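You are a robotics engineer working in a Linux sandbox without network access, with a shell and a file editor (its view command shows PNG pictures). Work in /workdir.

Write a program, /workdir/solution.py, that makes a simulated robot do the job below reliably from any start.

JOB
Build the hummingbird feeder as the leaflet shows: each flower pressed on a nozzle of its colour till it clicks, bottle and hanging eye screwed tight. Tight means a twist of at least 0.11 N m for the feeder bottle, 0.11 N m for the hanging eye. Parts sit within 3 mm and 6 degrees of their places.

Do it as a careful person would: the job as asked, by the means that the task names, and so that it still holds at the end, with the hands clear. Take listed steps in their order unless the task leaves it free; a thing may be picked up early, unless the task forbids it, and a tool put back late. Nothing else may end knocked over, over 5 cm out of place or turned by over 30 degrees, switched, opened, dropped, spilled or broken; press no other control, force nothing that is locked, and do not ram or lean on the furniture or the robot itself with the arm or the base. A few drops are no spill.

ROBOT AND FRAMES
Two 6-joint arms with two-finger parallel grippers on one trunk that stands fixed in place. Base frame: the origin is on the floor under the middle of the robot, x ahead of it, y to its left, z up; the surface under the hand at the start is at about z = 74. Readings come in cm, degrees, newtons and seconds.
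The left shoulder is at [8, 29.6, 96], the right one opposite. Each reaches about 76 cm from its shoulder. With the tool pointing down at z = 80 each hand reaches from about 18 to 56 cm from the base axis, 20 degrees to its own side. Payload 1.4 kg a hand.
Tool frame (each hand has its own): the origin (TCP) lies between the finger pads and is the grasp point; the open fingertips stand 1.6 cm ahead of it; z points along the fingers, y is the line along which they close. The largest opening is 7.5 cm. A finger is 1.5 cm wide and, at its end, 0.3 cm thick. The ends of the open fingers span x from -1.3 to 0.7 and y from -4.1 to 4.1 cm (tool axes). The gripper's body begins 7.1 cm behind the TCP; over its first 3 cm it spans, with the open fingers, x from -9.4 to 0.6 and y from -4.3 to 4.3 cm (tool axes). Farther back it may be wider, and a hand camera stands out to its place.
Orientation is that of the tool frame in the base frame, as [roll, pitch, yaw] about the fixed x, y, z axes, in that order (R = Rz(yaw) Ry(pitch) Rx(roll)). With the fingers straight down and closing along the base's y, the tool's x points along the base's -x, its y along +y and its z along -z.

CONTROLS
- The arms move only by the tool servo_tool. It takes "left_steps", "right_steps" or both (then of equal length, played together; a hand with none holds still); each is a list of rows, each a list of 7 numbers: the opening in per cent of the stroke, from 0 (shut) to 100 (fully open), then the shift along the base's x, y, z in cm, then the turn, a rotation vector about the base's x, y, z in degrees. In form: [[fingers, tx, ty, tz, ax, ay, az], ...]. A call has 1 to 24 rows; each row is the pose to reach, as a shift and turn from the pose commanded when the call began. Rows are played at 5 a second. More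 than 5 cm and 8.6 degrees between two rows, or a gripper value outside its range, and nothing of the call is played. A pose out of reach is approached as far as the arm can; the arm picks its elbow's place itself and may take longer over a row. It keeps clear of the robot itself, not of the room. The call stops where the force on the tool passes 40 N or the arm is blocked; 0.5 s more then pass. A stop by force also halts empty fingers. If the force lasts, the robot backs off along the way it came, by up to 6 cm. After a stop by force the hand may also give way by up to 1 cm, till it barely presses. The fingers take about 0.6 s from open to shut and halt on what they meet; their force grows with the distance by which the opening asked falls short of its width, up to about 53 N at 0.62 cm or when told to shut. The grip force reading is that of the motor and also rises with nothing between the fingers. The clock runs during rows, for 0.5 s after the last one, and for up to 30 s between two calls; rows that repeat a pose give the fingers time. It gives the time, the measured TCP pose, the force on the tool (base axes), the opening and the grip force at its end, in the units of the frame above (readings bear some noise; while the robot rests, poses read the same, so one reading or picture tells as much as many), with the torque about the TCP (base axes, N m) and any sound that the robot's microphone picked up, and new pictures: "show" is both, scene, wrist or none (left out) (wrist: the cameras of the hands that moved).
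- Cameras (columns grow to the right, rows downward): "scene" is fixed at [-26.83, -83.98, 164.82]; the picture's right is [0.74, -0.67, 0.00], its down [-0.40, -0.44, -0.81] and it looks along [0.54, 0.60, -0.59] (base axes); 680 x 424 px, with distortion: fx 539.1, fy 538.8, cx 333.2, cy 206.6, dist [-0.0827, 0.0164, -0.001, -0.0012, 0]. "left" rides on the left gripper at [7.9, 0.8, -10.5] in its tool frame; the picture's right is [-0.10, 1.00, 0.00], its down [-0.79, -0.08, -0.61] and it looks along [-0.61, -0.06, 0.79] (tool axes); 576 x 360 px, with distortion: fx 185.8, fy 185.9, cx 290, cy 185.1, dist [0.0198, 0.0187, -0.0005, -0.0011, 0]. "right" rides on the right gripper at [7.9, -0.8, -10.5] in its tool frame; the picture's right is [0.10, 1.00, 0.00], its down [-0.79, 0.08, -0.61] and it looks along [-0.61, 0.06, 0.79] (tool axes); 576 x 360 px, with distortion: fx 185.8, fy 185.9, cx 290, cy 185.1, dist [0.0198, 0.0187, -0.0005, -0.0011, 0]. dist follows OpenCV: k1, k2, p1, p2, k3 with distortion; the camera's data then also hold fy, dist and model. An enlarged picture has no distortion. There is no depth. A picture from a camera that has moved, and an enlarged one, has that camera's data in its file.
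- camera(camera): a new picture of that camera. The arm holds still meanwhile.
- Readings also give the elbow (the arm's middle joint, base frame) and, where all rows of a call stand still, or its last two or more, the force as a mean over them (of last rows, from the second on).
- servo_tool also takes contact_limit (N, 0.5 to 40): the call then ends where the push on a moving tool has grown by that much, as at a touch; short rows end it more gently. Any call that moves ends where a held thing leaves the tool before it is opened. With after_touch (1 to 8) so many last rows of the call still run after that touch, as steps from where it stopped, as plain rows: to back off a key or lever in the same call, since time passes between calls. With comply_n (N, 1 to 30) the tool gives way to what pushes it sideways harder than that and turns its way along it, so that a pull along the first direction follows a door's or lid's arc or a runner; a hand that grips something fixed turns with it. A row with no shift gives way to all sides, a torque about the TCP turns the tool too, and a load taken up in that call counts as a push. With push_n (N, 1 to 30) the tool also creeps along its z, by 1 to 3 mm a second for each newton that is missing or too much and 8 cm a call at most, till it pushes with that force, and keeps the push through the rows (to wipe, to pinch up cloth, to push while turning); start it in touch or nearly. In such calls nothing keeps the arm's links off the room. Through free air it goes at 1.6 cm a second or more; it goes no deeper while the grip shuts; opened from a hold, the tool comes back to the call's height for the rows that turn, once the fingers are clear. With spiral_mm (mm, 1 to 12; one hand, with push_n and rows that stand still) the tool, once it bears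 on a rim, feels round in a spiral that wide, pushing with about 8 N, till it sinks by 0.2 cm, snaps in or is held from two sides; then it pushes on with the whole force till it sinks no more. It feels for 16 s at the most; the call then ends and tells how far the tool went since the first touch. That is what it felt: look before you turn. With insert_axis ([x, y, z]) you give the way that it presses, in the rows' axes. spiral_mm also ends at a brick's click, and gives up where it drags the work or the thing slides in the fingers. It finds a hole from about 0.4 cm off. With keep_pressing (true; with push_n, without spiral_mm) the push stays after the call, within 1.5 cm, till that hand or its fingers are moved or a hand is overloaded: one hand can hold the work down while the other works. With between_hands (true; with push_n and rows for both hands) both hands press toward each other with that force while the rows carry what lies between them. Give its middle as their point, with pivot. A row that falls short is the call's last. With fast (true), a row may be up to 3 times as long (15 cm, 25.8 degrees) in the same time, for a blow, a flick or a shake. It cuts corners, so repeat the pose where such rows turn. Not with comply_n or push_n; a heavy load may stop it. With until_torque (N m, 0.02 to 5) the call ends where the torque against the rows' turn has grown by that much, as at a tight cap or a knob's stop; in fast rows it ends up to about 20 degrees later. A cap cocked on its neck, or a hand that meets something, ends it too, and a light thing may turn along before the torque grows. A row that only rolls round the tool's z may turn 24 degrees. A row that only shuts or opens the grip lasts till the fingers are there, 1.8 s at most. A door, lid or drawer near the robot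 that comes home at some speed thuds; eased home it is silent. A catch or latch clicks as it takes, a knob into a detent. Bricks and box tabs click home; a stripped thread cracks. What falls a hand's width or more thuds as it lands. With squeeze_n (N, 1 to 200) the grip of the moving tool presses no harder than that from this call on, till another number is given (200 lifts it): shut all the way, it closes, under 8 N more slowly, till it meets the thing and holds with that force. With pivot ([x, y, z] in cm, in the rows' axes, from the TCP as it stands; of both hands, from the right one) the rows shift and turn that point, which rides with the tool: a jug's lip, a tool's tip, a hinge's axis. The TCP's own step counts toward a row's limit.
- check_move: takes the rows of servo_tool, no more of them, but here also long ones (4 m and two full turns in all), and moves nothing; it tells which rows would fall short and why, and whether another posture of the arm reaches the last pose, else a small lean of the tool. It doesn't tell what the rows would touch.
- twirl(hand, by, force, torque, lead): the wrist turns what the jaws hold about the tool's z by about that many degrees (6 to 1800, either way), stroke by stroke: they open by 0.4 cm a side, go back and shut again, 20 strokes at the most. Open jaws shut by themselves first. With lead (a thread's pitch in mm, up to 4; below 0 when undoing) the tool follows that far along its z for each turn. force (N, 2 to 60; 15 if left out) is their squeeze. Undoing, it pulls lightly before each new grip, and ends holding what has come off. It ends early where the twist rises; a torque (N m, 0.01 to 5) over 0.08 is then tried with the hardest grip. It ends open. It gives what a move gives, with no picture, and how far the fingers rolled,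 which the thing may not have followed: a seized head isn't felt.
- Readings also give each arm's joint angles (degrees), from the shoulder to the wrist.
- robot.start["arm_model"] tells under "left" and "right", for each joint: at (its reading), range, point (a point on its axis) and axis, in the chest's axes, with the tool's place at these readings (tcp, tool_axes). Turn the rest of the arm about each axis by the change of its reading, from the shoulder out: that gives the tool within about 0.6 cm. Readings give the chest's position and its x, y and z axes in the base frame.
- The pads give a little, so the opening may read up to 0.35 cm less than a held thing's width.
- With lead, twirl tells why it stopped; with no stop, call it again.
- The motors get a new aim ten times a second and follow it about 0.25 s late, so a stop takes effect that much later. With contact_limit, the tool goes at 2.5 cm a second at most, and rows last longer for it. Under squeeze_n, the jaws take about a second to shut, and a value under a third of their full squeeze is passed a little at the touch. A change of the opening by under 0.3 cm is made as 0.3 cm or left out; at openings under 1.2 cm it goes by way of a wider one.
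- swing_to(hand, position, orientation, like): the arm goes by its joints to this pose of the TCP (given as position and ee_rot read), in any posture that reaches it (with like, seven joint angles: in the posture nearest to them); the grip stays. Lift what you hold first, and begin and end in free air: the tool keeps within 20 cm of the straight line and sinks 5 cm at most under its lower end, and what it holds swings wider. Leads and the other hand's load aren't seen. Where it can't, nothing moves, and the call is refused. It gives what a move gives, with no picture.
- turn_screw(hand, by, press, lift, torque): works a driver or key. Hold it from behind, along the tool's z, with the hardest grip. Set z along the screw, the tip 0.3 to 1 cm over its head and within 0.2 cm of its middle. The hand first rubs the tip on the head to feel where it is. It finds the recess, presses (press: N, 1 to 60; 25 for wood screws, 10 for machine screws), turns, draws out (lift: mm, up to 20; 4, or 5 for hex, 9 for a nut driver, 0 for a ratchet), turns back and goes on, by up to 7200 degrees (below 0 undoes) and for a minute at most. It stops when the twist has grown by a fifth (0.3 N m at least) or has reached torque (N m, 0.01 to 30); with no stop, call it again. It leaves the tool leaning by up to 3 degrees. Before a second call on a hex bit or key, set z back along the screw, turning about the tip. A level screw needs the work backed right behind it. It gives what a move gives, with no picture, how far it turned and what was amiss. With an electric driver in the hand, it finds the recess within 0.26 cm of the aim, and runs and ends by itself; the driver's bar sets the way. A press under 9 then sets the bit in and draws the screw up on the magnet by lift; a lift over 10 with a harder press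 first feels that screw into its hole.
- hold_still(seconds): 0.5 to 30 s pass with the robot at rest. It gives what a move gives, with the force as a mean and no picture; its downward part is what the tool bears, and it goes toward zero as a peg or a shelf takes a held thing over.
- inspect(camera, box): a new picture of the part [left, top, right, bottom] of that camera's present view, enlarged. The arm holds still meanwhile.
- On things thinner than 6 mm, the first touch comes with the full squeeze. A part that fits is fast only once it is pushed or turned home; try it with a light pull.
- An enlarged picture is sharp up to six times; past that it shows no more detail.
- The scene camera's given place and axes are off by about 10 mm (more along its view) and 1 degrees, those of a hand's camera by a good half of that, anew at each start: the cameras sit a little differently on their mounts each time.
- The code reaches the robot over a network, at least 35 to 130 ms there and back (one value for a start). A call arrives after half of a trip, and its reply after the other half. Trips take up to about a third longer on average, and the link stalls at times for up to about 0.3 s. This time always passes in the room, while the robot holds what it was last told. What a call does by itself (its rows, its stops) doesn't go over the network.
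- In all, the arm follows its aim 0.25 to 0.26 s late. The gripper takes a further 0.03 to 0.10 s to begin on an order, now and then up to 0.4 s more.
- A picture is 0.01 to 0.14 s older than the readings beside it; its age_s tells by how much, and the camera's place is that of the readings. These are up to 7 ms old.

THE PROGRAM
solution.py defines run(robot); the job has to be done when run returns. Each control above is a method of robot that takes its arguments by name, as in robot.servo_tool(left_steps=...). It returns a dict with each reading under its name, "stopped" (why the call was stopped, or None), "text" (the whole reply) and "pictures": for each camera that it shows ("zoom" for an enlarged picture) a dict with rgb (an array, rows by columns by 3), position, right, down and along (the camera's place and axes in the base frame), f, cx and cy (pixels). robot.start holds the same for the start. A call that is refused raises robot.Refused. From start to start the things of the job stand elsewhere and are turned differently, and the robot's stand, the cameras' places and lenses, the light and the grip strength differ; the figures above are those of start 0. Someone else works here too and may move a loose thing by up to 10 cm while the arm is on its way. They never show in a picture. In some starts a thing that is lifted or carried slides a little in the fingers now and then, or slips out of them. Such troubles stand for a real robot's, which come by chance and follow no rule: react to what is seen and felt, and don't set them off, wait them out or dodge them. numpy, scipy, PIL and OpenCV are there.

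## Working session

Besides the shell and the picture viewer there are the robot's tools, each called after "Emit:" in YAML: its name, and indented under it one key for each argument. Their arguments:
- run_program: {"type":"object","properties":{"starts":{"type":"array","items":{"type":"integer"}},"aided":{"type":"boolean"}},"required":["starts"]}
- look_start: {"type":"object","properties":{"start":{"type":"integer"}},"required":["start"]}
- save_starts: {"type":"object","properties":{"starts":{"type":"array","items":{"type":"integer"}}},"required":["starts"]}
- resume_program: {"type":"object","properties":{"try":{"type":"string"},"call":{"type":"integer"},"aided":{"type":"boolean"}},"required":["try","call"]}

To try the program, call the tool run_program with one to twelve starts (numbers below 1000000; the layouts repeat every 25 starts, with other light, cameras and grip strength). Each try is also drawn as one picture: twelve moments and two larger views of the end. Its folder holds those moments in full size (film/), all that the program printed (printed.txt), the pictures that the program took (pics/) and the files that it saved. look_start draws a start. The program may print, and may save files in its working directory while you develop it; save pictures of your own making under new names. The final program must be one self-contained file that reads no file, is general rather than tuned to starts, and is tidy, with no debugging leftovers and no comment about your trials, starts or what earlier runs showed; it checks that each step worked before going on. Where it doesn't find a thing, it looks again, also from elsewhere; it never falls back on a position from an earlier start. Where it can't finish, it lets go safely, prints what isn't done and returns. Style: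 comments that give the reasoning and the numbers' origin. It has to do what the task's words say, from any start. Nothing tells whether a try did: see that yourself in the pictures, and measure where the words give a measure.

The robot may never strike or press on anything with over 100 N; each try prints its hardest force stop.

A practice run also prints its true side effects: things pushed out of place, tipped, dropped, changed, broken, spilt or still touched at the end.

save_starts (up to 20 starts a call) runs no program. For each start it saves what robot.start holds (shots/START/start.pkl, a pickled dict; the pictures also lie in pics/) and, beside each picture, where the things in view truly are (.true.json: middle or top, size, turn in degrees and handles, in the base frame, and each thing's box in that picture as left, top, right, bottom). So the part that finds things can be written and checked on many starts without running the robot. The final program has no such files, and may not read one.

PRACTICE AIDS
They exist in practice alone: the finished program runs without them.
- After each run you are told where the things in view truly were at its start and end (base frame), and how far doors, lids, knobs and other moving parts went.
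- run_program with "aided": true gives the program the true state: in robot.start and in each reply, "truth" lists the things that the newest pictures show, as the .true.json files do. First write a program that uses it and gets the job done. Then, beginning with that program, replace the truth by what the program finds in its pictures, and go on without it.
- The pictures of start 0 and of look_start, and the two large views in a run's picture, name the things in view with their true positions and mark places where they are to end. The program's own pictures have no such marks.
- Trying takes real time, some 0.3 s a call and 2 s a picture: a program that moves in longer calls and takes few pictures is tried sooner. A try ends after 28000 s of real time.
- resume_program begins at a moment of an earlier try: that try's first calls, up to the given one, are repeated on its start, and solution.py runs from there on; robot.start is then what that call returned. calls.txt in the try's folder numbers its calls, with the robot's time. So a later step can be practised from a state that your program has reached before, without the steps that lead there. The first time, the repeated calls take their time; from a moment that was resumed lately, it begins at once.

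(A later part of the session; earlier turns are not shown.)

```bash
cd /workdir; cat src/20_shapes.py src/40_beliefs.py
```

```text
# ------------------------------------------------------------------ shapes

GROUND, RED, YELLOW, WHITE, GREEN, DARK_GREEN, PINK, ORANGE, BROWN, DARK, UNKNOWN = range(11)
# How each colour differs from the grey table in the three channels of View.tints.
TINT = np.array([[0, 0, 0], [.5, .25, 0], [.1, .42, .1], [.01, .02, .19], [-.24, .02, -.08],
                 [-.32, .02, -.3], [.06, .02, .13], [.38, .35, 0], [.15, .17, -.04], [0, 0, -.15], [0, 0, 0]])


class Lathe:
    """A solid of revolution, given by its (radius, height) profile."""

    def __init__(self, colour, profile, T=np.eye(4)):
        self.colour, self.profile, self.T, self.back = colour, np.array(profile, float), T, inverse(T)
        r, z = self.profile.T
        self.middle = apply(T, [0, 0, (z.min() + z.max()) / 2])
        self.radius = np.hypot(r.max(), np.ptp(z) / 2) + 0.01

    def cast(self, origin, rays):
        """The distance along each ray to the surface (infinite where it misses), and the normal there."""
        o, d = apply(self.back, origin), rays @ self.T[:3, :3]
        (r0, z0), (dr, dz) = self.profile[:-1].T, np.diff(self.profile, axis=0).T
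        flat = np.abs(dz) < 1e-6
        slope = dr / np.where(flat, 1, dz)
        e, g = r0 + slope * (o[2] - z0), slope * d[:, 2:]
        dd, od, oo = (d[:, :2] ** 2).sum(1)[:, None], (d[:, :2] @ o[:2])[:, None], o[:2] @ o[:2]
        a, b, c = dd - g * g, od - e * g, oo - e * e
        best = np.full(a.shape, np.inf)
        with np.errstate(all='ignore'):
            root = np.sqrt(b * b - a * c)
            for t in ((-b - root) / a, (-b + root) / a):
                t = np.where(flat, (z0 - o[2]) / d[:, 2:], t)
                share = np.where(flat, (np.sqrt(oo + t * (2 * od + t * dd)) - r0) / dr, (o[2] + t * d[:, 2:] - z0) / dz)
                best = np.where((share >= 0) & (share <= 1) & (t > 0), np.minimum(best, t), best)
        t, face = best.min(1), best.argmin(1)
        out = unit((o + np.minimum(t, 1e3)[:, None] * d) * [1, 1, 0])
        normals = unit(out * dz[face, None] - UP * dr[face, None])
        return t, (normals * -np.sign((normals * d).sum(1, keepdims=True))) @ self.T[:3, :3].T

    def contours(self, origin, spacing):
        """Points and directions of all lines that may show as edges from `origin`."""
        o, points, directions = apply(self.back, origin), [], []
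        for r, z in np.unique(self.profile[self.profile[:, 0] > 0.01].round(6), axis=0):
            ring = circle(r, z, int(np.clip(2 * np.pi * r / spacing, 12, 110)))
            points.append(ring)
            directions.append(np.cross(UP, ring) / r)
        for (r0, z0), (r1, z1) in zip(self.profile, self.profile[1:]):
            if abs(z1 - z0) < 0.15:
                continue
            cosine = (r0 + (r1 - r0) / (z1 - z0) * (o[2] - z0)) / max(length(o[:2]), 1e-6)
            for sign in (1, -1) if abs(cosine) < 1 else ():
                out = rz(heading(o) + sign * np.degrees(np.arccos(cosine)))[:, 0]
                line = along(out * r0 + UP * z0, out * r1 + UP * z1, spacing)
                points.append(line[0])
                directions.append(line[1])
        return apply(self.T, np.vstack(points)), np.vstack(directions) @ self.T[:3, :3].T


class Block:
    """A convex solid, given by its corners."""

    def __init__(self, colour, corners):
        self.colour, self.corners = colour, np.array(corners, float)
        hull = ConvexHull(self.corners)
        self.planes = hull.equations
        self.edges = {tuple(sorted(np.delete(face, k))) for i, face in enumerate(hull.simplices) for k in range(3)
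                      if self.planes[i, :3] @ self.planes[hull.neighbors[i, k], :3] < 0.9999}
        self.middle = self.corners.mean(0)
        self.radius = length(self.corners - self.middle).max()

    def cast(self, origin, rays):
        rate = rays @ self.planes[:, :3].T + 1e-12
        t = -(self.planes[:, :3] @ origin + self.planes[:, 3]) / rate
        entries = np.where(rate < 0, t, -np.inf)
        enter, leave = entries.max(1), np.where(rate > 0, t, np.inf).min(1)
        return np.where((enter < leave) & (enter > 0), enter, np.inf), self.planes[entries.argmax(1), :3]

    def contours(self, origin, spacing):
        lines = [along(*self.corners[list(edge)], spacing) for edge in sorted(self.edges)]
        return [np.vstack(part) for part in zip(*lines)]


def along(a, b, spacing):
    """Evenly spaced points between a and b, each with the line's direction."""
    count = int(np.clip(length(b - a) / spacing, 1, 25))
    return a + ((np.arange(count) + 0.5) / count)[:, None] * (b - a), np.tile(unit(b - a), (count, 1))


def cast(bodies, origin, rays):
    """Distance, colour and tint of what each ray meets first among (solids, pose) bodies."""
    distance, colour, facing = np.full(len(rays), np.inf), np.full(len(rays), GROUND), np.ones(len(rays))
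    for solids, T in bodies:
        o, d = apply(inverse(T), origin), rays @ T[:3, :3]
        for solid in solids:
            v = solid.middle - o
            near = np.flatnonzero(v @ v - np.maximum(d @ v, 0) ** 2 < solid.radius ** 2)
            if len(near):
                t, normals = solid.cast(o, d[near])
                nearer = t < distance[near]
                hit = near[nearer]
                distance[hit], colour[hit], facing[hit] = t[nearer], solid.colour, normals[nearer] @ T[2, :3]
    # Most light comes from above: an upright face gets about 60 % of what a level one gets.
    shade = np.where(np.isin(colour, (GROUND, DARK, PINK, GREEN, DARK_GREEN)), 0, np.clip(facing, 0, 1) - 1)
    return distance, colour, TINT[colour] + np.outer(shade, [0, 0, 0.14])


def cylinder(colour, r, z0, z1, T=np.eye(4)):
    return Lathe(colour, [(0, z0), (r, z0), (r, z1), (0, z1)], T)


def rod(a, b, r):
    return cylinder(UNKNOWN, r, -r / 2, length(b - a) + r / 2, pose(a, turn_onto(UP, b - a)))


class Part:
    """One kind of part: what it looks like and what room it takes.

    Its frame has z along its axis and the origin in the middle of its foot as it sits in the
    feeder. `bulk` lists (radius, bottom, top) of cylinders that enclose it, and `period` is the
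    turn about its axis after which it looks the same (0 for a round part).
    """

    def __init__(self, name, colour, solids, bulk, period=0):
        self.name, self.colour, self.solids, self.bulk, self.period = name, colour, solids, np.array(bulk), period
        self.radius, self.height = self.bulk[:, 0].max(), self.bulk[:, 2].max()
        r, z0, z1 = self.bulk.T
        self.middle = UP * np.average((z0 + z1) / 2, weights=r * (z1 - z0))
        self.skin = np.vstack([circle(r, z, int(6 + 3 * r)) for r, z0, z1 in bulk
                               for z in np.linspace(z0, z1, int(2 + (z1 - z0) / 2))])


def flower_part(name, colour):
    arc = np.radians(np.linspace(-86, 86, 9))
    petal = np.array([(0, 0, 1.46)] + [(.915 + .74 * np.cos(t), .74 * np.sin(t), z) for t in arc for z in (1.58, 2.03)])
    solids = [cylinder(colour, .9, 0, 1.46), cylinder(ORANGE, .355, 1.46, 1.85)]
    solids += [Block(colour, petal @ rz(72 * k).T) for k in range(5)]
    return Part(name, colour, solids, [(.9, 0, 1.46), (1.65, 1.46, 2.03)], 72)


def nozzle_place(k):
    """Where nozzle k stands on the cover; even ones are yellow, odd ones white."""
    return rz(60 * k) @ [4.795, 0, 0] + UP * .4


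# The sizes of the kit's parts, measured in enlarged pictures.
PERCH = [(8.42 + .2 * np.cos(t), 1.25 + .2 * np.sin(t)) for t in np.linspace(0, 2 * np.pi, 9)]
NOZZLE = [(1.13, 0), (.39, 0), (.39, .67), (.25, .86), (0, .86)]
BASIN = Part('basin', RED,
             [Lathe(RED, [(6.33, 2.62), (5.93, 2.62), (4.5, .38), (1.6, .38), (1.6, 5.42), (0, 5.42)]),
              Lathe(RED, PERCH),
              Lathe(GROUND, [(4.8, 0), (6.32, 2.61)])],  # from outside the bowl looks as grey as the table
             [(8.65, 0, 1.45), (6.35, 0, 2.6), (1.6, 0, 5.42)])
COVER = Part('cover', RED,
             [Lathe(RED, [(1.77, 0), (6.45, 0), (6.45, .28), (2.23, .28), (2.23, 1.72), (1.77, 1.72), (1.77, 0)]),
              *[Lathe((YELLOW, WHITE)[k % 2], NOZZLE, pose(nozzle_place(k))) for k in range(6)]],
             [(6.45, 0, .4), (2.25, 0, 1.75)], 120)
YELLOW_FLOWER, WHITE_FLOWER = flower_part('yellow flower', YELLOW), flower_part('white flower', WHITE)
BOTTLE = Part('bottle', PINK,
              [cylinder(WHITE, 2.21, 0, 1.42), cylinder(WHITE, .41, 12, 16.6),
               Lathe(PINK, [(1.8, 1.42), (2.81, 3.2), (2.81, 10.4), (1.2, 12), (0, 12)])],
              [(2.25, 0, 2.3), (2.8, 2.3, 11), (2, 11, 12), (.4, 12, 16.6)])
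HOOD = Part('hood', RED, [Lathe(RED, [(0, 1.8), (6.2, 0), (6.2, .2), (1.36, 2.1), (1.36, 3.33), (0, 3.33)])],
            [(6.2, 0, .7), (4.8, 0, 1.4), (3, 0, 2), (1.35, 0, 3.36)])
CUP = Part('ant cup', GREEN,
           [Lathe(GREEN, [(0, 0), (2.23, 0), (2.23, 1.88), (1.9, 1.88)]), Lathe(GREEN, [(.78, 1.9), (.44, 1.9)]),
            Lathe(DARK_GREEN, [(1.9, 1.88), (1.9, .3), (.78, .3), (.78, 1.9)]),
            Lathe(DARK_GREEN, [(.44, 1.9), (.44, 0)])],
           [(2.23, 0, 1.95)])
RING = [(.7, -.39), (1.4, -.39), (1.4, .39), (.7, .39), (.7, -.39)]
EYE = Part('hanging eye', WHITE,
           [Lathe(WHITE, [(.39, 0), (1.2, 0), (1.2, 1.04), (.93, 1.48), (0, 1.48)]), Lathe(DARK, [(0, 0), (.39, 0)]),
            Lathe(WHITE, RING, pose([0, 0, 2.67], ry(90)))],
           [(1.3, 0, 3.99)], 180)
# Not part of the kit: a dish with a white ball in it, to be left alone and not taken for a white part.
BALL = [(1.67 * np.sin(t), 2.3 - 1.67 * np.cos(t)) for t in np.linspace(0, np.pi, 9)]
DISH = Part('dish', BROWN,
            [Lathe(BROWN, [(1.8, 0), (3, 1.2), (3.55, 2.8), (3.3, 2.8), (2.7, 1.3), (0, .5)]), Lathe(WHITE, BALL)],
            [(3.7, 0, 4)])

# Cuts through a finger in the tool frame, as its own camera shows it: z, thickness, x of the
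# back edge. The front face is flat.
FINGER_CUTS = np.array([(1.52, .27, -.7), (-.5, .62, -2.32), (-1.24, .75, -2.75), (-3.3, 1.62, -3.97), (-5.6, 3.3, -9)])
FINGER_FRONT = .46
PALM = Block(UNKNOWN, grid([-9.4, .6], [-4.6, 4.6], [-14, -7.1]))
CAMERA_PLACE = np.array([7.9, 0, -10.5])
# The plate that carries both arms, measured in the scene picture.
PLATFORM = Block(UNKNOWN, grid([-8, 17.8], [-43.5, 43.5], [82, 87.5]))


def finger_corners(cuts, gap, sign):
    return [(x, sign * (gap / 2 + y), z) for z, thick, back in cuts
            for x, y in ((FINGER_FRONT, 0), (FINGER_FRONT, thick), (back, 0), (back, .3 * thick))]


def finger_solids(gap):
    return [Block(colour, finger_corners(FINGER_CUTS[rows], gap, sign)) for sign in (1, -1)
            for colour, rows in ((DARK, slice(0, 3)), (DARK, slice(2, 4)), (UNKNOWN, slice(3, 5)))]


def finger_points(gap):
    z = [-5.6, -4.4, -3.3, -2.2, -1.24, -.5, .2, .9, 1.52]
    cuts = np.array([np.interp(z, FINGER_CUTS[::-1, 0], column[::-1]) for column in FINGER_CUTS.T]).T
    return np.vstack([finger_corners(cuts, gap, sign) for sign in (1, -1)])


# Balls (x, y, z, radius in the tool frame) that enclose palm, wrist, camera and camera stalk.
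PALM_SPOTS = grid(np.linspace(-8.3, -.5, 5), np.linspace(-3.4, 3.4, 5), [-8.3, -10.3, -12.3])
HAND_BALLS = np.array([(*spot, 1.3) for spot in PALM_SPOTS]
                      + [(-4.4, 0, z, 3.6) for z in (-14, -16.6)]
                      + [(*CAMERA_PLACE + [0, y, 0], 1.7) for y in (-.8, .8)]
                      + [(x, 0, -12, 1.2) for x in (1.5, 3.5, 5.5)])


# ----------------------------------------------------------------- beliefs

class Beliefs:
    """One Kalman filter over the errors of arms and cameras and the poses of all parts.

    Its nodes (Scene, Arm, Lens, Thing) each own some of its numbers, and give pose(x) in the
    base frame for any value x of all of them.
    """

    def __init__(self):
        self.x, self.P = np.zeros(0), np.zeros((0, 0))

    def add(self, deviation, mean=0.0):
        own = np.arange(len(deviation)) + len(self.x)
        self.x, self.P = np.r_[self.x, np.zeros(len(own)) + mean], np.pad(self.P, (0, len(own)))
        self.P[own, own] = np.square(deviation)
        return own

    def fade(self, own, keep, covariance):
        """Keep a share of what is known about some numbers, and add new doubt to them."""
        self.x[own] *= keep
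        self.P[own] *= keep
        self.P[:, own] *= keep
        self.P[np.ix_(own, own)] += covariance

    def doubt(self, node, observer, about):
        """How each number moves `node` as seen from `observer`, and the covariance of that."""
        used = np.unique(np.r_[node.numbers(), observer.numbers()])
        here, there = node.pose(), observer.pose()

        def apparent(values):
            x = self.x.copy()
            x[used] = values
            return change_between(here, there @ inverse(observer.pose(x)) @ node.pose(x), about)

        effect = np.zeros((6, len(self.x)))
        effect[:, used] = slopes(apparent, self.x[used])
        return effect, effect @ self.P @ effect.T

    def weigh(self, effect, surprise, noise):
        """Take in a measurement that is off its expected value by `surprise`."""
        gain = self.P @ effect.T @ np.linalg.inv(effect @ self.P @ effect.T + noise)
        self.x = self.x + gain @ surprise
        self.P = self.P - gain @ effect @ self.P

    def learn(self, effect, fit):
        """Take in a Fit, which has already weighed its picture against the doubt."""
        gain = self.P @ effect.T @ np.linalg.inv(fit.doubt)
        self.x = self.x + gain @ fit.change
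        self.P = self.P - gain @ (fit.doubt - fit.covariance) @ gain.T
        self.P = (self.P + self.P.T) / 2


class Node:
    """A pose T in the frame of a parent node (or the base frame), with six numbers for its error."""

    about = np.zeros(3)

    def __init__(self, beliefs, parent, T, deviation):
        self.beliefs, self.parent, self.T = beliefs, parent, T
        self.own = beliefs.add(deviation)

    def numbers(self):
        return self.own if self.parent is None else np.r_[self.own, self.parent.numbers()]

    def local(self, x=None):
        return nudged(self.T, (self.beliefs.x if x is None else x)[self.own], self.about)

    def pose(self, x=None):
        return self.local(x) if self.parent is None else self.parent.pose(x) @ self.local(x)

    @property
    def place(self):
        return self.pose()[:3, 3]


class Camera(Node):
    def __init__(self, beliefs, name, arm, T, shift, turn):
        super().__init__(beliefs, arm, T, [shift] * 3 + [turn] * 3)
        self.name = name


class Thing(Node):
    """A part on the table (no parent), in a hand (an Arm) or on the feeder (another Thing)."""

    def __init__(self, beliefs, part):
        super().__init__(beliefs, None, np.eye(4), np.zeros(6))
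        self.part, self.name, self.about = part, part.name, part.middle
        # `rests` are the ways in which it may be resting when it is searched for. Only things
        # whose shape and turn are well known are `tracked`, that is, measured in every picture.
        self.rests = RESTS[part][-1:] if part in (BOTTLE, EYE) else [STANDING]
        self.found, self.tracked = False, part is not DISH

    @property
    def known(self):
        return self.found and (not isinstance(self.parent, Thing) or self.parent.known)

    @property
    def middle(self):
        return apply(self.pose(), self.about)

    def carriers(self):
        """The things and the arm that this one rests on, nearest first."""
        above = self.parent.carriers() if isinstance(self.parent, Thing) else []
        return [] if self.parent is None else [self.parent] + above

    def put(self, parent, T, deviation):
        """Believe the thing at T in its parent's frame, forgetting where it was before."""
        self.found, self.parent, self.T = True, parent, T
        self.beliefs.fade(self.own, 0, self.covariance(deviation) + rolling(self.part, T) * (parent is None))

    def lose(self):
        """It is somewhere else, and may have fallen over. The best guess is the table right below."""
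        T = self.pose()
        self.put(None, shifted(T, (TABLE_Z - apply(T, self.part.skin)[:, 2].min()) * UP), np.zeros(6))
        self.found, self.rests = False, RESTS[self.part]

    def unsettle(self, deviation):
        self.beliefs.fade(self.own, 1, self.covariance(deviation))

    def covariance(self, deviation):
        keep = np.eye(6)
        if not self.part.period:
            keep[3:, 3:] -= np.outer(self.T[:3, 2], self.T[:3, 2])
        return keep @ np.diag(np.square(deviation)) @ keep


def on_table(shift, turn, upright=True):
    """The deviations of a thing that rests on the table: it slides and spins, and rocks if it lies."""
    return [shift, shift, 0.02, 0.15, 0.15, turn] if upright else [shift, shift, 0.05, 2, 2, turn]
```

```bash
cd /workdir; cat src/30_vision.py src/35_search.py
```

```text
# ------------------------------------------------------------------ vision

def picture_pose(picture):
    """The pose of the camera as it was read when the picture was taken."""
    u, _, v = np.linalg.svd(np.array([picture['right'], picture['down'], picture['along']]).T)
    return pose(picture['position'], u @ v)


class View:
    """A picture, with the lens and the believed pose T of the camera that took it."""

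    def __init__(self, picture, camera):
        self.camera, self.T = camera, camera.pose()
        self.size = np.array(picture['rgb'].shape[1::-1])
        self.focal = np.array([picture['f'], picture.get('fy', picture['f'])])
        self.centre = np.array([picture['cx'], picture['cy']])
        self.lens = picture.get('dist', np.zeros(5))
        self.rgb = cv2.GaussianBlur(picture['rgb'].astype(np.float32), (0, 0), 0.7)
        # Redness, yellowness and log brightness: steps in them do not depend on how bright the light is.
        r, g, b = cv2.split(self.rgb)
        total = r + g + b + 12
        tints = np.dstack([(r - g) / total, ((r + g) / 2 - b) / total, 0.3 * np.log(total)])
        self.tints = cv2.GaussianBlur(tints, (0, 0), 0.7)

    @property
    def place(self):
        return self.T[:3, 3]

    def distort(self, xy):
        k1, k2, p1, p2, k3 = self.lens
        x, y = xy[..., 0], xy[..., 1]
        r = np.minimum(x * x + y * y, 4)
        gain = 1 + r * (k1 + r * (k2 + r * k3))
        return np.stack([x * gain + 2 * p1 * x * y + p2 * (r + 2 * x * x),
                         y * gain + p1 * (r + 2 * y * y) + 2 * p2 * x * y], -1)

    def pixels(self, points):
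        seen = (np.asarray(points, float) - self.place) @ self.T[:3, :3]
        return self.distort(seen[..., :2] / np.maximum(seen[..., 2:], 1e-3)) * self.focal + self.centre

    def rays(self, pixels):
        aim = np.clip((np.asarray(pixels, float) - self.centre) / self.focal, -3, 3)
        xy = aim
        for _ in range(8):
            xy = xy + 0.85 * (aim - self.distort(xy))
        return unit(np.concatenate([xy, np.ones_like(xy[..., :1])], -1) @ self.T[:3, :3].T)

    def at_height(self, pixels, z):
        rays = self.rays(pixels)
        return self.place + rays * (z - self.place[2]) / np.minimum(rays[..., 2:], -1e-3)

    def shows(self, pixels, margin=3):
        return ((pixels > margin) & (pixels < self.size - 1 - margin)).all(-1)

    def scale(self, point):
        """Pixels per cm at a point."""
        return self.focal[0] / max((point - self.place) @ self.T[:3, 2], 1)


def sample(image, pixels):
    return cv2.remap(image, pixels.astype(np.float32), None, cv2.INTER_LINEAR, borderMode=cv2.BORDER_REPLICATE)


def contrasts(tints):
    """How some tints differ from their mean, as a unit vector: the product of two is their correlation."""
    return unit((tints - tints.mean(0)).ravel())


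class Outline:
    """Points of a body at which the picture should change from one known colour to another."""

    def __init__(self, view, solids, T, others, spacing=4):
        self.view = view
        scale = view.scale(apply(T, solids[0].middle))
        lines = [s.contours(apply(inverse(T), view.place), spacing / scale) for s in solids if s.colour != UNKNOWN]
        local, directions = [np.vstack(part) for part in zip(*lines)]
        points = apply(T, local)
        pixels = view.pixels(points)
        keep = view.shows(pixels)
        local, directions, points, pixels = local[keep], directions[keep], points[keep], pixels[keep]
        normals = unit(view.pixels(points + 0.01 * directions @ T[:3, :3].T) - pixels)[:, ::-1] * [1, -1]
        rays, distance = unit(points - view.place), length(points - view.place)
        aside = view.rays(pixels + 0.25 * normals) - view.rays(pixels)
        both = cast([(solids, T), *others], view.place, unit(np.vstack([rays - aside, rays + aside])))
        depth, colour, tint = [a.reshape(2, len(rays), *a.shape[1:]) for a in both]
        step = tint[1] - tint[0]
        # In shade, white plastic and bare metal may be as grey as the table, or darker; yet their rims mostly show.
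        white = np.diff((colour == WHITE) * 1.0, axis=0)[0]
        faint = (white != 0) & (length(step) < 0.12)
        step[faint] = np.outer(white[faint], [0, 0, 0.12])
        # A ray a quarter of a pixel inside a round outline meets the surface a little before it.
        in_sight = np.abs(depth.min(0) - distance) < max(0.35, 1.5 / np.sqrt(scale))
        keep = (length(step) > 0.085) & (colour != UNKNOWN).all(0) & in_sight
        self.local, self.normals, step = local[keep], normals[keep], step[keep]
        depth = np.minimum(depth[:, keep], 1e3)
        self.outward = np.where(np.abs(depth[1] - depth[0]) > 0.1, np.sign(depth[1] - depth[0]), 0)
        self.step = step / (step * step).sum(1, keepdims=True)
        # Sun and shadow can turn a step in brightness round, but not a step in colour.
        self.fickle = length(step[:, :2]) < 0.1
        self.trust = np.where((colour[0] == colour[1]) | faint, 0.4, 1.0)[keep]

    def __len__(self):
        return len(self.local)

    def rises(self, steps, rows=slice(None)):
        """Steps of tint across the points, as shares of the steps expected there."""
        rise = np.einsum('nsk,nk->ns', steps, self.step[rows])
        return np.where(self.fickle[rows, None], np.maximum(rise, -0.5 * rise), rise)

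    def scores(self, pixels, width, rows):
        """How well the steps fit for each of many placings (points x placings x 2)."""
        across = width * self.normals[rows, None]
        steps = sample(self.view.tints, pixels + across) - sample(self.view.tints, pixels - across)
        return np.average(np.tanh(self.rises(steps, rows) / 0.5), 0, self.trust[rows])

    def edges(self, pixels, reach):
        """The matching edge across each point, to a fraction of a pixel, and a weight for it."""
        s = np.arange(-reach - 1.5, reach + 1.6, 0.5)
        line = sample(self.view.tints, pixels[:, None] + s[:, None] * self.normals[:, None])
        rise = self.rises(line[:, 4:] - line[:, :-4])
        peak = (rise[:, 1:-1] >= rise[:, :-2]) & (rise[:, 1:-1] > rise[:, 2:])
        rise, s = rise[:, 1:-1], s[3:-3]
        merit = np.where(peak, np.tanh(rise / 0.3) * (1 - 0.5 * (s / (reach + 0.5)) ** 2), 0)
        best = merit.argmax(1)
        weight = np.where(merit.max(1) > 0, np.clip((rise[np.arange(len(best)), best] - 0.05) / 0.12, 0, 1), 0)
        # Blur mixes the plain colours evenly, so the edge's exact place is taken from those.
        offset, s = s[best], np.arange(-2, 2.1, 0.5)
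        for _ in range(2):
            line = sample(self.view.rgb, pixels[:, None] + (offset[:, None] + s)[..., None] * self.normals[:, None])
            rise = np.maximum(np.einsum('nsk,nk->ns', np.diff(line, axis=1), line[:, -1] - line[:, 0]), 0) ** 3 + 1e-9
            offset = offset + rise @ (s[1:] - 0.25) / rise.sum(1)
        return pixels + offset[:, None] * self.normals, weight


class Fit:
    """Where a body's outline best matches a picture, near the pose `expected`.

    `doubt` is the covariance of the change (see nudged) from that pose; `seen` is a pose that
    is already known to match roughly. The result is the change and its covariance, the share of
    the outline that lies on edges (`quality`) and how many standard deviations the change
    amounts to (`surprise`).
    """

    def __init__(self, view, solids, about, expected, doubt, others, seen=None):
        self.view, self.solids, self.about, self.expected, self.others = view, solids, about, expected, others
        self.doubt, self.change, self.quality, self.count, self.surprise = doubt, np.zeros(6), 0.0, 0, 0.0
        # The shapes are true to about 0.25 mm.
        self.tolerance = max(0.8, 0.025 * view.scale(apply(expected, about)))
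        if seen is not None:
            self.change = change_between(expected, seen, about)
        if seen is not None or self.scan():
            self.refine()

    @property
    def T(self):
        return nudged(self.expected, self.change, self.about)

    def outline(self, spacing=4):
        return Outline(self.view, self.solids, self.T, self.others, spacing)

    def misfit(self, outline, edges, change):
        pixels = self.view.pixels(apply(nudged(self.expected, change, self.about), outline.local))
        return ((pixels - edges) * outline.normals).sum(1)

    def scan(self):
        """Try changes on a grid within three standard deviations, finer each time."""
        outline = self.outline(5)
        if len(outline) < 10:
            return False
        rows = np.linspace(0, len(outline) - 1, min(len(outline), 90)).astype(int)
        root = np.linalg.cholesky(self.doubt)
        effect = slopes(lambda c: self.misfit(outline, 0, c), np.zeros(6)) @ root
        _, strength, axes = np.linalg.svd(effect / np.sqrt(len(outline)), full_matrices=False)
        best, span = np.zeros(6), 3 * strength
        while span.max() > 1.5:
            pitch = 1.2
            while np.prod(2 * (span // pitch) + 1) > 3000:
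                pitch *= 1.1
            trials = best + grid(*[np.arange(-n, n + 1) * pitch for n in span // pitch]) / (strength + 1e-9)
            changes = (trials @ axes) @ root.T
            turns = Rotation.from_rotvec(np.radians(changes[:, 3:])).as_matrix()
            arms = (outline.local[rows] - self.about) @ self.expected[:3, :3].T
            points = np.einsum('sij,nj->nsi', turns, arms) + changes[:, :3] + apply(self.expected, self.about)
            merit = outline.scores(self.view.pixels(points), max(1.5, 0.9 * pitch), rows) - 0.006 * (trials ** 2).sum(1)
            best, self.change = trials[merit.argmax()], changes[merit.argmax()]
            span = np.minimum(span, 1.2 * pitch)
        return True

    def refine(self):
        """Robust least squares on the edges. A seventh unknown lets all edges lie a little
        outside or inside the true outline, as blur and glare make them."""
        prior = np.zeros((7, 7))
        prior[:6, :6], prior[6, 6] = np.linalg.inv(self.doubt), 1 / (0.4 * self.tolerance) ** 2
        x = np.r_[self.change, 0]
        for reach in np.array([3.5, 2.5, 2, 2]) + self.tolerance - 0.8:
            outline = self.outline()
            if len(outline) < 10:
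                return
            edges, weight = outline.edges(self.view.pixels(apply(self.T, outline.local)), reach)
            J = np.c_[slopes(lambda c: self.misfit(outline, edges, c), x[:6]), outline.outward]
            for _ in range(3):
                misfit = self.misfit(outline, edges, x[:6]) + x[6] * outline.outward
                w = 0.5 * weight * outline.trust / (1 + (2 * misfit / reach) ** 2) ** 2 / self.tolerance ** 2
                H = J.T @ (J * w[:, None]) + prior
                x = x - np.linalg.solve(H, J.T @ (w * misfit) + prior @ x)
            self.change = x[:6]
        self.covariance, self.count = np.linalg.inv(H)[:6, :6], len(outline)
        self.quality = np.average((np.abs(misfit) < self.tolerance) & (weight > 0.3), weights=outline.trust)
        self.surprise = np.sqrt(self.change @ prior[:6, :6] @ self.change)


# ---------------------------------------------------------------- searching

CELL = 0.4
TABLE_CELLS = grid(np.arange(18, 82, CELL), np.arange(-62, 62, CELL), [TABLE_Z]).reshape(160, -1, 3)


def resting(tilt, height):
    """A part at rest on the table: the tilt of its axis and the height of its foot."""
    return pose([0, 0, TABLE_Z + height], ry(tilt))


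# The ways in which parts come to rest, the most upright first. They follow from the shapes.
STANDING = resting(0, 0)
FLOWER_RESTS = [STANDING, resting(68, .83), resting(180, 2.03)]
RESTS = {BASIN: [STANDING], COVER: [STANDING], HOOD: [STANDING], DISH: [STANDING],
         CUP: [STANDING, resting(90, 2.23), resting(180, 1.9)], YELLOW_FLOWER: FLOWER_RESTS, WHITE_FLOWER: FLOWER_RESTS,
         BOTTLE: [STANDING, resting(90, 2.81)], EYE: [STANDING, resting(86, 1.2) @ pose(R=rz(90)), resting(106, 1.45)]}
# The least sum of quality and likeness for a find; it lies between what a part scores and what
# other things score for it. A plain shape also fits on a richer one (the hood on the cover, the
# eye on a flower or the ball), so the rich ones are searched for first.
LEAST_SCORE = {BASIN: 1.48, COVER: 1.5, HOOD: 1.76, CUP: 1.35, YELLOW_FLOWER: 1.38, DISH: 1.12,
               BOTTLE: 1.38, WHITE_FLOWER: 1.15, EYE: 1.15}


def rolling(part, T):
    """The covariance of a part's turn about its axis: a lying flower stays on one petal, on two or in between."""
    axis = np.r_[0, 0, 0, T[:3, 2]]
    return np.outer(axis, axis) * 18 ** 2 * (RESTS[part] is FLOWER_RESTS and abs(T[2, 2]) < 0.8)


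def blobs(view, part, z):
    """Places at the height z where a view has a patch of the part's colour and size, best first."""
    places = TABLE_CELLS + (z - TABLE_Z) * UP
    pixels, tint = view.pixels(places), TINT[part.colour]
    size = min(part.radius, 6) / CELL
    colour = cv2.GaussianBlur(sample(view.tints, pixels) @ tint / (tint @ tint), (0, 0), 0.4 * size)
    # A patch stands out from two thirds of its surroundings; a sunbeam or the leaflet's edge does not.
    around = [ndimage.shift(colour, step[:2], order=0, mode='nearest') for step in circle(1.9 * size, 0, 12)]
    merit = colour - np.sort(around, 0)[-4]
    peaks = (merit == cv2.dilate(merit, np.ones((7, 7)))) & view.shows(pixels) & (merit > 0.09)
    return places[peaks][np.argsort(-merit[peaks])]


def likeness(view, part, T, others, riders):
    """The correlation of the tints in and round a part with those that it should add to the picture.

    It is 0 if more than a quarter of the part is hidden or outside the picture.
    """
    corners, margin = view.pixels(apply(T, part.skin)), 0.8 * view.scale(T[:3, 3]) + 2
    pixels = grid(*np.linspace(corners.min(0) - margin, corners.max(0) + margin, 44).T)
    rays, shown = view.rays(pixels), view.shows(pixels, 0)
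    distance, colour, tints = cast([(part.solids, T)] + [(solids, T @ U) for solids, U in riders], view.place, rays)
    other_distance, other_colour, behind = cast(others, view.place, rays)
    inside = colour != GROUND
    free = shown & ((other_distance > distance) | (other_colour == GROUND))
    around = shown & ~inside & (other_colour != UNKNOWN)
    if (free & inside).sum() <= 0.75 * inside.sum() or around.sum() < 10:
        return 0.0
    seen, expected = sample(view.tints, pixels[None])[0] - behind, (tints - behind) * inside[:, None]
    seen = seen - np.median(seen[around], 0)
    seen[~inside, 2] = np.maximum(seen[~inside, 2], 0)  # a shadow beside the part does not speak against it
    weights = [1, 1, 0.7]  # sun and shadow make brightness less telling than colour
    return unit((seen[free] * weights).ravel()) @ unit((expected[free] * weights).ravel())


def sighting(view, part, rest, place, others, riders=(), sway=2):
    """(score, pose, rest) of a part that rests with its middle near a place, turned in any way.

    `riders` are the bodies that sit on the part, in its frame; `sway` is the doubt of its tilt.
    """
    def fit_near(T, doubt):
        around = others + [(solids, T @ U) for solids, U in riders]
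        return Fit(view, part.solids, part.middle, T, doubt + rolling(part, T), around)

    period = part.period if abs(rest[2, 2]) > 0.99 else 360
    count = max(1, int(np.ceil(period / 40)))
    place = view.at_height(view.pixels(place), apply(rest, part.middle)[2])
    # A camera that is two degrees off misjudges the distance of a place on the table by 5 %.
    doubt = np.diag([0.2 + 0.1 * max(2 * part.radius, part.height)] * 3 + [sway, sway, 1 + period / count / 4]) ** 2
    doubt[:3, :3] += np.outer(place - view.place, place - view.place) * 0.05 ** 2
    turns = [pose(R=rz(period * k / count)) @ rest for k in range(count)]
    best = max((fit_near(shifted(T, place - apply(T, part.middle)), doubt) for T in turns), key=lambda fit: fit.quality)
    best = max(best, fit_near(best.T, doubt / 4), key=lambda fit: fit.quality)
    return best.quality + likeness(view, part, best.T, others, riders), best.T, rest
```

```bash
cd /workdir; cat src/50_arm.py src/65_survey.py
```

```text
# -------------------------------------------------------------------- arms

FULL_GAP = 7.5
EMPTY_GAP = 0.35  # half of the thinnest place that is gripped, the eye's ring
# N m per radian, from the force readings against the joints' lag behind their commands.
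JOINT_STIFFNESS = np.array([80, 80, 80, 10, 10, 10])
# What may be wrong in an arm's readings, as (usual value, deviation): the joints' zeros, the
# seat of its foot, the seat of the gripper, sag under its own weight, and a rest that changes
# with the posture. Together they make the 2 to 6 degrees that the readings are said to be off.
ARM_ERRORS = np.array([(0, 2.2)] * 6
                      + [(0, .8), (0, .8), (0, .6), (-.4, 1), (-1.3, 1), (0, 1)]
                      + [(.1, .15), (0, .15), (-.35, .15), (0, .5), (-.3, .5), (0, .5)]
                      + [(.3, .4), (.3, .4), (.5, .6), (.4, .5)]
                      + [(0, .1)] * 3 + [(0, .25)] * 3)
# The play in the gears, as the hand's camera shows it: yaw and shoulder trail their readings by this much.
BACKLASH = np.array([.15, .055, 0, 0, 0, 0])
# How far friction usually holds each joint behind its command, from the readings of free moves.
SLACK = np.array([.3, .85, .42, .38, .28, .35])
# The soft arm swings on after a sudden halt, so the last row of a fine move is split in these shares.
EASING = (.55, .82, .95)


class Arm:
    """One arm: where its tool truly is, and moves that allow for the joints' friction.

    A joint comes to rest behind its command by its `slack`, in the `way` it last moved, so that
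    much is added to every command. Rows are relative to the last command, which cannot be read
    and is lost at a stop; so each move through free air corrects both `command` and `slack`.
    """

    def __init__(self, robot, beliefs, side):
        self.robot, self.beliefs, self.side = robot, beliefs, side
        self.own = beliefs.add(ARM_ERRORS[:, 1], ARM_ERRORS[:, 0])
        self.foot = pose(arm_foot(side) - 6 * UP)
        self.way, self.lag = np.zeros(6), Beliefs()
        self.command_error, self.slack_error = self.lag.add([.4] * 3 + [.8] * 3), self.lag.add([.22] * 6)
        self.opening, self.held, self.width = FULL_GAP, None, 0.0
        self.home = False  # whether the held part is, or may be, fast on the feeder
        self.refuge = None  # the place in free air from which the tool has gone straight into close quarters
        self.command = self.aim = self.q = self.joints_read(robot.start)
        self.gap, self.twist = robot.start[side + '_finger_gap'], 0.0
        mount = inverse(forward(side, self.q)) @ picture_pose(robot.start['pictures'][side])
        self.camera = Camera(beliefs, side, self, mount, 0.5, 0.6)

    def joints_read(self, reply):
        turn = Rotation.from_euler('xyz', reply[self.side + '_ee_rot'], degrees=True).as_matrix()
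        return joints_for(self.side, pose(reply[self.side + '_position'], turn))

    def read(self, reply, ways=0):
        """Take in a reply; `ways` are the signs of those joints' last moves that took up all play."""
        q = self.joints_read(reply)
        q = np.clip(np.where(ways, q - ways, self.q), q - BACKLASH, q + BACKLASH)
        moved = length(q - self.q)
        keep = np.exp(-moved / 30) * (0.85 if moved > 0.2 else 1)
        self.beliefs.fade(self.own[22:], keep, (1 - keep ** 2) * np.diag(ARM_ERRORS[22:, 1] ** 2))
        # The last centimetre or two of reach that the readings show may not be there in truth.
        stretch = 0.06 * (min(q[2], 55) - min(self.q[2], 55)) * rz(q[0])[:, 0]
        self.beliefs.fade(self.own[22:25], 1, np.outer(stretch, stretch))
        # Sag and friction change with the load on the joints.
        keep = np.exp(-moved / 60)
        self.lag.fade(self.slack_error, keep, (1 - keep ** 2) * 0.22 ** 2 * np.eye(6))
        self.lag.fade(self.command_error, 1, (0.0015 * moved + 0.025) ** 2 * np.eye(6))
        self.q, self.gap, self.twist = q, reply[self.side + '_finger_gap'], reply[self.side + '_torque'][2]
        self.home = self.home or 'snap' in (reply.get('heard') or '')

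    @property
    def slack(self):
        return np.clip(SLACK + self.lag.x[self.slack_error], 0.05, 1.6)

    def numbers(self):
        return self.own

    def pose(self, x=None, q=None):
        """The true pose of the tool at the joint readings q."""
        errors, q = (self.beliefs.x if x is None else x)[self.own], self.q if q is None else q
        places, tool = skeleton(self.side, q)
        levers = (apply(tool, [-4, 0, -9.5]) - places) @ rz(q[0]) / 30
        q = q + errors[:6] + np.r_[0, errors[18:22] * [*levers[:3, 0], -levers[3, 1]], 0]
        T = self.foot @ pose(errors[6:9], rot(errors[9:12])) @ inverse(self.foot) @ forward(self.side, q)
        return nudged(T @ pose(errors[12:15], rot(errors[15:18])), errors[22:])

    @property
    def place(self):
        return self.pose()[:3, 3]

    def joints(self, T, rounds=2, most_lean=10):
        """The joint readings at which the tool truly has the pose T.

        High up or far out, wrist or elbow come to their ends; a steep tool then leans out a little, to keep its place.
        """
        q = joints_for(self.side, T)
        for _ in range(rounds):
            q = joints_for(self.side, T @ inverse(self.pose(q=q)) @ forward(self.side, q))
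        for _ in range(most_lean):
            if q[3] > highest(q)[3] - 2 or (q[2] < JOINT_LOW[2] and T[2, 2] < -0.7):
                T = nudged(T, np.r_[0, 0, 0, -rz(q[0])[:, 1]])
                q = joints_for(self.side, T @ inverse(self.pose(q=q)) @ forward(self.side, q))
        return q

    def bearing(self, point):
        return heading(point[:2] - self.foot[:2, 3])

    def distance(self, point):
        return length(point[..., :2] - self.foot[:2, 3])

    def bodies(self, with_links):
        solids = [(finger_solids(self.gap) + [PALM], self.pose())]
        if with_links:
            T = self.pose()
            chain = [self.foot[:3, 3] - 3 * UP, *skeleton(self.side, self.q)[0], apply(T, [-4.4, 0, -10])]
            links = [rod(a, b, 4.5) for a, b in zip(chain, chain[1:])]
            solids.append((links + [rod(apply(T, [0, 0, -12]), apply(T, CAMERA_PLACE), 1.8)], np.eye(4)))
        return solids

    def send(self, poses, ways=0, **options):
        """Play commanded poses as rows, in as many calls as it takes."""
        for first in range(0, len(poses), 24):
            start, batch = forward(self.side, self.command), poses[first:first + 24]
            rows = [[100 * self.opening / FULL_GAP, *change_between(start, T).tolist()] for T in batch]
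            try:
                reply = self.robot.servo_tool(**{self.side + '_steps': rows}, **options)
            except self.robot.Refused as refusal:
                self.aim = self.q
                raise Trouble(f'a move of the {self.side} hand was refused: {refusal}') from refusal
            self.read(reply, ways)
            self.command = joints_for(self.side, batch[-1])
            if reply['stopped'] or 'out of reach' in reply['text']:
                self.lag.fade(self.command_error, 1, np.eye(6))
            if reply['stopped']:
                self.command, self.aim, self.way = self.q, self.q, np.zeros(6)
            if self.held is not None and (self.gap < EMPTY_GAP or 'left the tool' in (reply['stopped'] or '')):
                self.miss_load()
            if reply['stopped']:
                raise Trouble(f'the {self.side} hand was stopped: {reply["stopped"]}')

    def miss_load(self):
        """The held thing has slipped out. It may still stand between the fingers, so they leave straight upwards."""
        thing, self.held, self.aim = self.held, None, self.q
        thing.lose()
        self.opening = min(FULL_GAP, self.width + 1.2)
        rise = TABLE_Z + thing.part.height + 2.5 - self.place[2]
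        if rise > 0:
            self.refuge = self.place + rise * UP
        raise Trouble(f'the {thing.name} has left the {self.side} hand')

    def follow(self, path, pace=3.5, push=None, eased=False, fast=False):
        """Go through the joint angles in `path`, at most `pace` cm and 7 degrees a row.

        `push` is the force in N with which the tool shall bear down meanwhile; it is 0 for a
        move that may end in a touch and None for one through free air.
        """
        poses, command, run = [forward(self.side, self.command)], self.command, np.zeros(6)
        for q in path:
            way = np.where(np.abs(q - self.aim) > 0.1, np.sign(q - self.aim), self.way)
            run = run * (way == self.way) + np.abs(q - self.aim)
            aim = np.clip(q + way * self.slack + self.strain(q, push), JOINT_LOW - 3, JOINT_HIGH - 0.4)
            poses += self.rows_between(command, aim, pace, 20 if fast else 7)
            command, self.aim, self.way = aim, q, way
        ways = self.way * (run > 0.5)
        end = [nudged(poses[-2], share * change_between(*poses[-2:])) for share in EASING if eased] + [poses[-1]] * 2
        self.send(poses[1:-1] + end, ways, **({'fast': True} if fast else {}))
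        if push is None:
            self.aim = self.q
            self.learn_lag(ways)

    def learn_lag(self, ways):
        """Correct the command and the slack of the joints that moved by where the tool has come to rest."""
        here, command = forward(self.side, self.q), forward(self.side, self.command)
        J = slopes(lambda q: change_between(here, forward(self.side, q)), self.q)
        effect = np.c_[np.eye(6), -J * ways]
        # Even the same move ends 1 mm and 0.15 degrees a joint apart; a joint at rest is anywhere in its slack.
        noise = np.diag([.1] * 3 + [.05] * 3) ** 2 + (J * np.where(ways, .15, 1.5 * self.slack) ** 2) @ J.T
        surprise = change_between(command, forward(self.side, self.q + ways * self.slack))
        # Friction alone keeps the tool within about a cm of where it is expected.
        if length(surprise[:3]) > 1.5 + 2.5 * np.sqrt(self.lag.P[:3, :3].diagonal().max()):
            self.lag.fade(self.command_error, 1, 0.5 * np.eye(6))
            raise Blocked(f'the {self.side} hand was held back by {length(surprise[:3]):.1f} cm')
        self.lag.weigh(effect, surprise, noise)
        self.command = joints_for(self.side, nudged(command, self.lag.x[self.command_error]))
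        self.lag.x[self.command_error] = 0

    def strain(self, q, push):
        """How far each joint's command must lead for a force straight down at the TCP."""
        if not push:
            return 0
        levers = slopes(lambda q: forward(self.side, q)[2, 3], q) * np.degrees(0.01)
        return np.degrees(-push * levers / JOINT_STIFFNESS)

    def rows_between(self, a, b, pace, turn=7):
        count = 1
        while True:
            poses = [forward(self.side, q) for q in np.linspace(a, b, count + 1)]
            steps = np.array([change_between(A, B) for A, B in zip(poses, poses[1:])])
            excess = max(length(steps[:, :3]).max() / pace, length(steps[:, 3:]).max() / turn)
            if excess <= 1:
                return poses[1:]
            count = int(count * excess) + 1

    def line(self, T):
        """Joint readings along the straight way to T."""
        start = self.pose(q=self.aim)
        change = change_between(start, T)
        count = int(1 + max(length(change[:3]) / 2, length(change[3:]) / 10))
        return [self.joints(nudged(start, change * (k + 1) / count)) for k in range(count)]

    def slide(self, T, pace=1.0, push=None, eased=False):
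        self.follow(self.line(T), pace, push, eased)

    def settle(self, T, onward, tolerance=0.12):
        """Come to T with every joint's slack taken up in the way it must move next, along `onward`."""
        for _ in range(4):
            q = self.joints(T)
            way = np.where(self.joints(shifted(T, onward)) >= q, 1, -1)
            self.follow([q - 0.7 * way, q], 1.5, eased=True)
            miss = self.place - T[:3, 3]
            if length(np.cross(miss, unit(onward))) < tolerance and length(miss) < 2.5 * tolerance:
                break

    def descend(self, T, pace=1.0):
        """Go straight to T, where the tool may touch something; what it falls short by is asked for once more."""
        way = unit(T[:3, 3] - self.place)
        self.slide(T, pace, 0, eased=True)
        short = (T[:3, 3] - self.place) @ way
        if short > 0.25:
            self.slide(shifted(T, way * min(short, 0.6)), pace, 0, eased=True)

    def relax(self):
        """Stop pressing on whatever the tool touches."""
        self.follow([self.q], push=0)

    def withdraw(self):
        self.slide(pose(self.refuge, self.pose()[:3, :3]), 1.5)
        self.refuge = None

    def grip(self, opening, **options):
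        self.opening = float(np.clip(opening, 0, FULL_GAP))
        self.send([forward(self.side, self.command)] * 3, **options)


# ------------------------------------------------------- finding the parts

# Six overlapping patches of the table, each enough for one enlarged picture.
PATCHES = [grid([x - 19, x + 19], [y - 23, y + 23], [TABLE_Z]) for x in (35, 65) for y in (-39, 0, 39)]
# Places from which a hand looks over the table: bearing from the arm's foot (counted outwards),
# distance, height and tilt. The first three take in all that the arm can reach.
LOOKOUTS = [(-40, 36, 97, 5), (-5, 42, 99, 15), (25, 34, 97, 0),
            (-25, 46, 90, 10), (10, 46, 90, 10), (-60, 42, 97, 0), (0, 26, 95, -10), (-15, 56, 90, 25)]


class Survey(Bench):

    def __init__(self, robot):
        super().__init__(robot)
        # The table's ends are not seen; it surely reaches as far to each side as the parts lay at first.
        self.strip = None

    def missing(self):
        return [thing for thing in self.things if not thing.found and thing is not self.dish]

    def search(self, view, wanted, heaped):
        """Search a view for things of one kind, either on the open table or `heaped` on and against
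        other things; returns those that were found."""
        part, found = wanted[0].part, []
        for place in blobs(view, part, apply(wanted[0].rests[-1], part.middle)[2])[:10]:
            # A patch belongs to the thing that was right there, else to one that is missing, else
            # to the nearest one, which someone may have moved by 10 cm.
            claims = {t: length((t.middle - place)[:2]) if t.found else 3.5 for t in wanted if t not in found}
            thing = min(claims, key=claims.get, default=None)
            if thing is None or claims[thing] > 14 or view.scale(place) < (6 if part is EYE else 3.3):
                continue
            family, ray = self.family(thing), unit(place - view.place)
            others, obstacles = self.bodies(view.camera, family), self.obstacles(None, family)
            (distance,), (colour,), _ = cast(others, view.place, ray[None])
            crowded = colour != GROUND or distance_to(obstacles, place[None]) < 0.5
            if crowded != heaped or colour in (UNKNOWN, DARK) or colour == part.colour != RED:
                continue
            lift = heaped * max(0, view.place[2] + distance * ray[2] - TABLE_Z) * UP
            riders = [(t.part.solids, inverse(thing.pose()) @ t.pose()) for t in family[1:]]
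            score, T, rest = max((sighting(view, part, shifted(rest, lift), place, others, riders, 10 if heaped else 2)
                                  for rest in thing.rests), key=lambda sighted: sighted[0])
            # The feeder is like nothing else, but its flowers may have turned with it.
            if score > LEAST_SCORE[part] - 0.3 * bool(riders) - 0.1 * heaped:
                self.adopt(view, thing, T, rest)
                found.append(thing)
        return found

    def adopt(self, view, thing, T, rest):
        """Believe that a thing is where the view seems to show it at T, in a rest unless it may lean on another."""
        upright = abs(rest[2, 2]) > 0.99
        rested = pose(R=rz(heading(T[:3, 0] * rest[0, 0] if upright else T[:3, 2]))) @ rest
        middle = apply(rested, thing.about)
        rested = shifted(rested, view.at_height(view.pixels(apply(T, thing.about)), middle[2]) - middle)
        family = self.family(thing)
        self.nozzles_told &= self.cover not in family
        if len(family) == 1 and distance_to(self.obstacles(None, family), apply(rested, thing.part.skin)) < 0.5:
            thing.put(None, rested, [10, 10, 1, 10, 10, 20])
        else:
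            thing.put(None, rested, on_table(10, 20, upright))
            thing.rests = [min(RESTS[thing.part], key=lambda other: abs(other[2, 2] - rest[2, 2]))]
        effect, fit = self.match(view, thing, T)
        if fit.count:
            self.beliefs.learn(effect, fit)

    def update(self, view, heaped=False):
        """Measure all that a view shows, and search it for what is missing or has been moved."""
        seen = self.measure_all(view, self.things)
        if heaped and self.cover.parent is self.basin:
            self.turn_cover(view)
        for part in LEAST_SCORE:
            loose = self.missing() if heaped else [t for t in self.things if t.parent is None and t not in seen]
            wanted = [thing for thing in loose if thing.part is part]
            if wanted:
                view.T = view.camera.pose()
                seen += self.search(view, wanted, heaped)

    def sweep(self, camera, only_missing=True, heaped=False):
        """Go over the table with a camera: one plain picture, then patch by patch."""
        if camera is not self.scene:
            self.update(self.picture(camera), heaped)
        for patch in PATCHES:
            lens = self.lens(camera)
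            if (self.missing() or not only_missing) and lens.shows(lens.pixels(patch.mean(0))):
                self.update(self.picture(camera, patch), heaped)

    def look_out(self, arm, lookout):
        """Take the hand to a lookout; false if the feeder is in the way there."""
        bearing, distance, z, tilt = lookout
        bearing *= SIDE[arm.side]
        T = pose(arm.foot[:3, 3] * [1, 1, 0] + rz(bearing) @ [distance, 0, z], hand_axes(bearing, tilt))
        if self.room(arm, T, self.obstacles(arm), finger_points(FULL_GAP))[2] < 3:
            return False
        self.take_turn(arm)
        self.travel(arm, T)
        return True

    def survey(self):
        """Find all parts, and with their help the errors of arms and cameras."""
        for arm in self.arms:
            self.park(arm)
        self.sweep(self.scene, only_missing=False)
        for arm in self.arms[::-1]:
            fingers_seen = False
            for lookout in LOOKOUTS[:3]:
                self.look_out(arm, lookout)
                fingers_seen = fingers_seen or self.find_fingers(arm)
                self.update(self.picture(arm.camera))
            if not fingers_seen:
                raise Trouble(f'the {arm.side} camera does not show its fingers')
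        self.hunt()
        sides = np.concatenate([apply(thing.pose(), thing.part.skin)[:, 1] for thing in self.things if thing.known])
        self.strip = sides.min(), sides.max()

    def hunt(self):
        """Look from more and more places until no part is missing; at last also on top of other things."""
        arms = sorted(self.arms, key=lambda arm: -arm.place[0])
        for lookouts, heaped in ((LOOKOUTS[:3], False), (LOOKOUTS[3:], False), (LOOKOUTS, True)):
            for arm in arms:
                for lookout in lookouts:
                    if self.missing() and self.look_out(arm, lookout):
                        self.sweep(arm.camera, heaped=heaped)
                        self.sweep(self.scene, heaped=heaped)
            for thing in self.missing():
                thing.rests = RESTS[thing.part]
        if self.missing():
            raise Gone(f'the {self.missing()[0].name} is nowhere to be seen')
```

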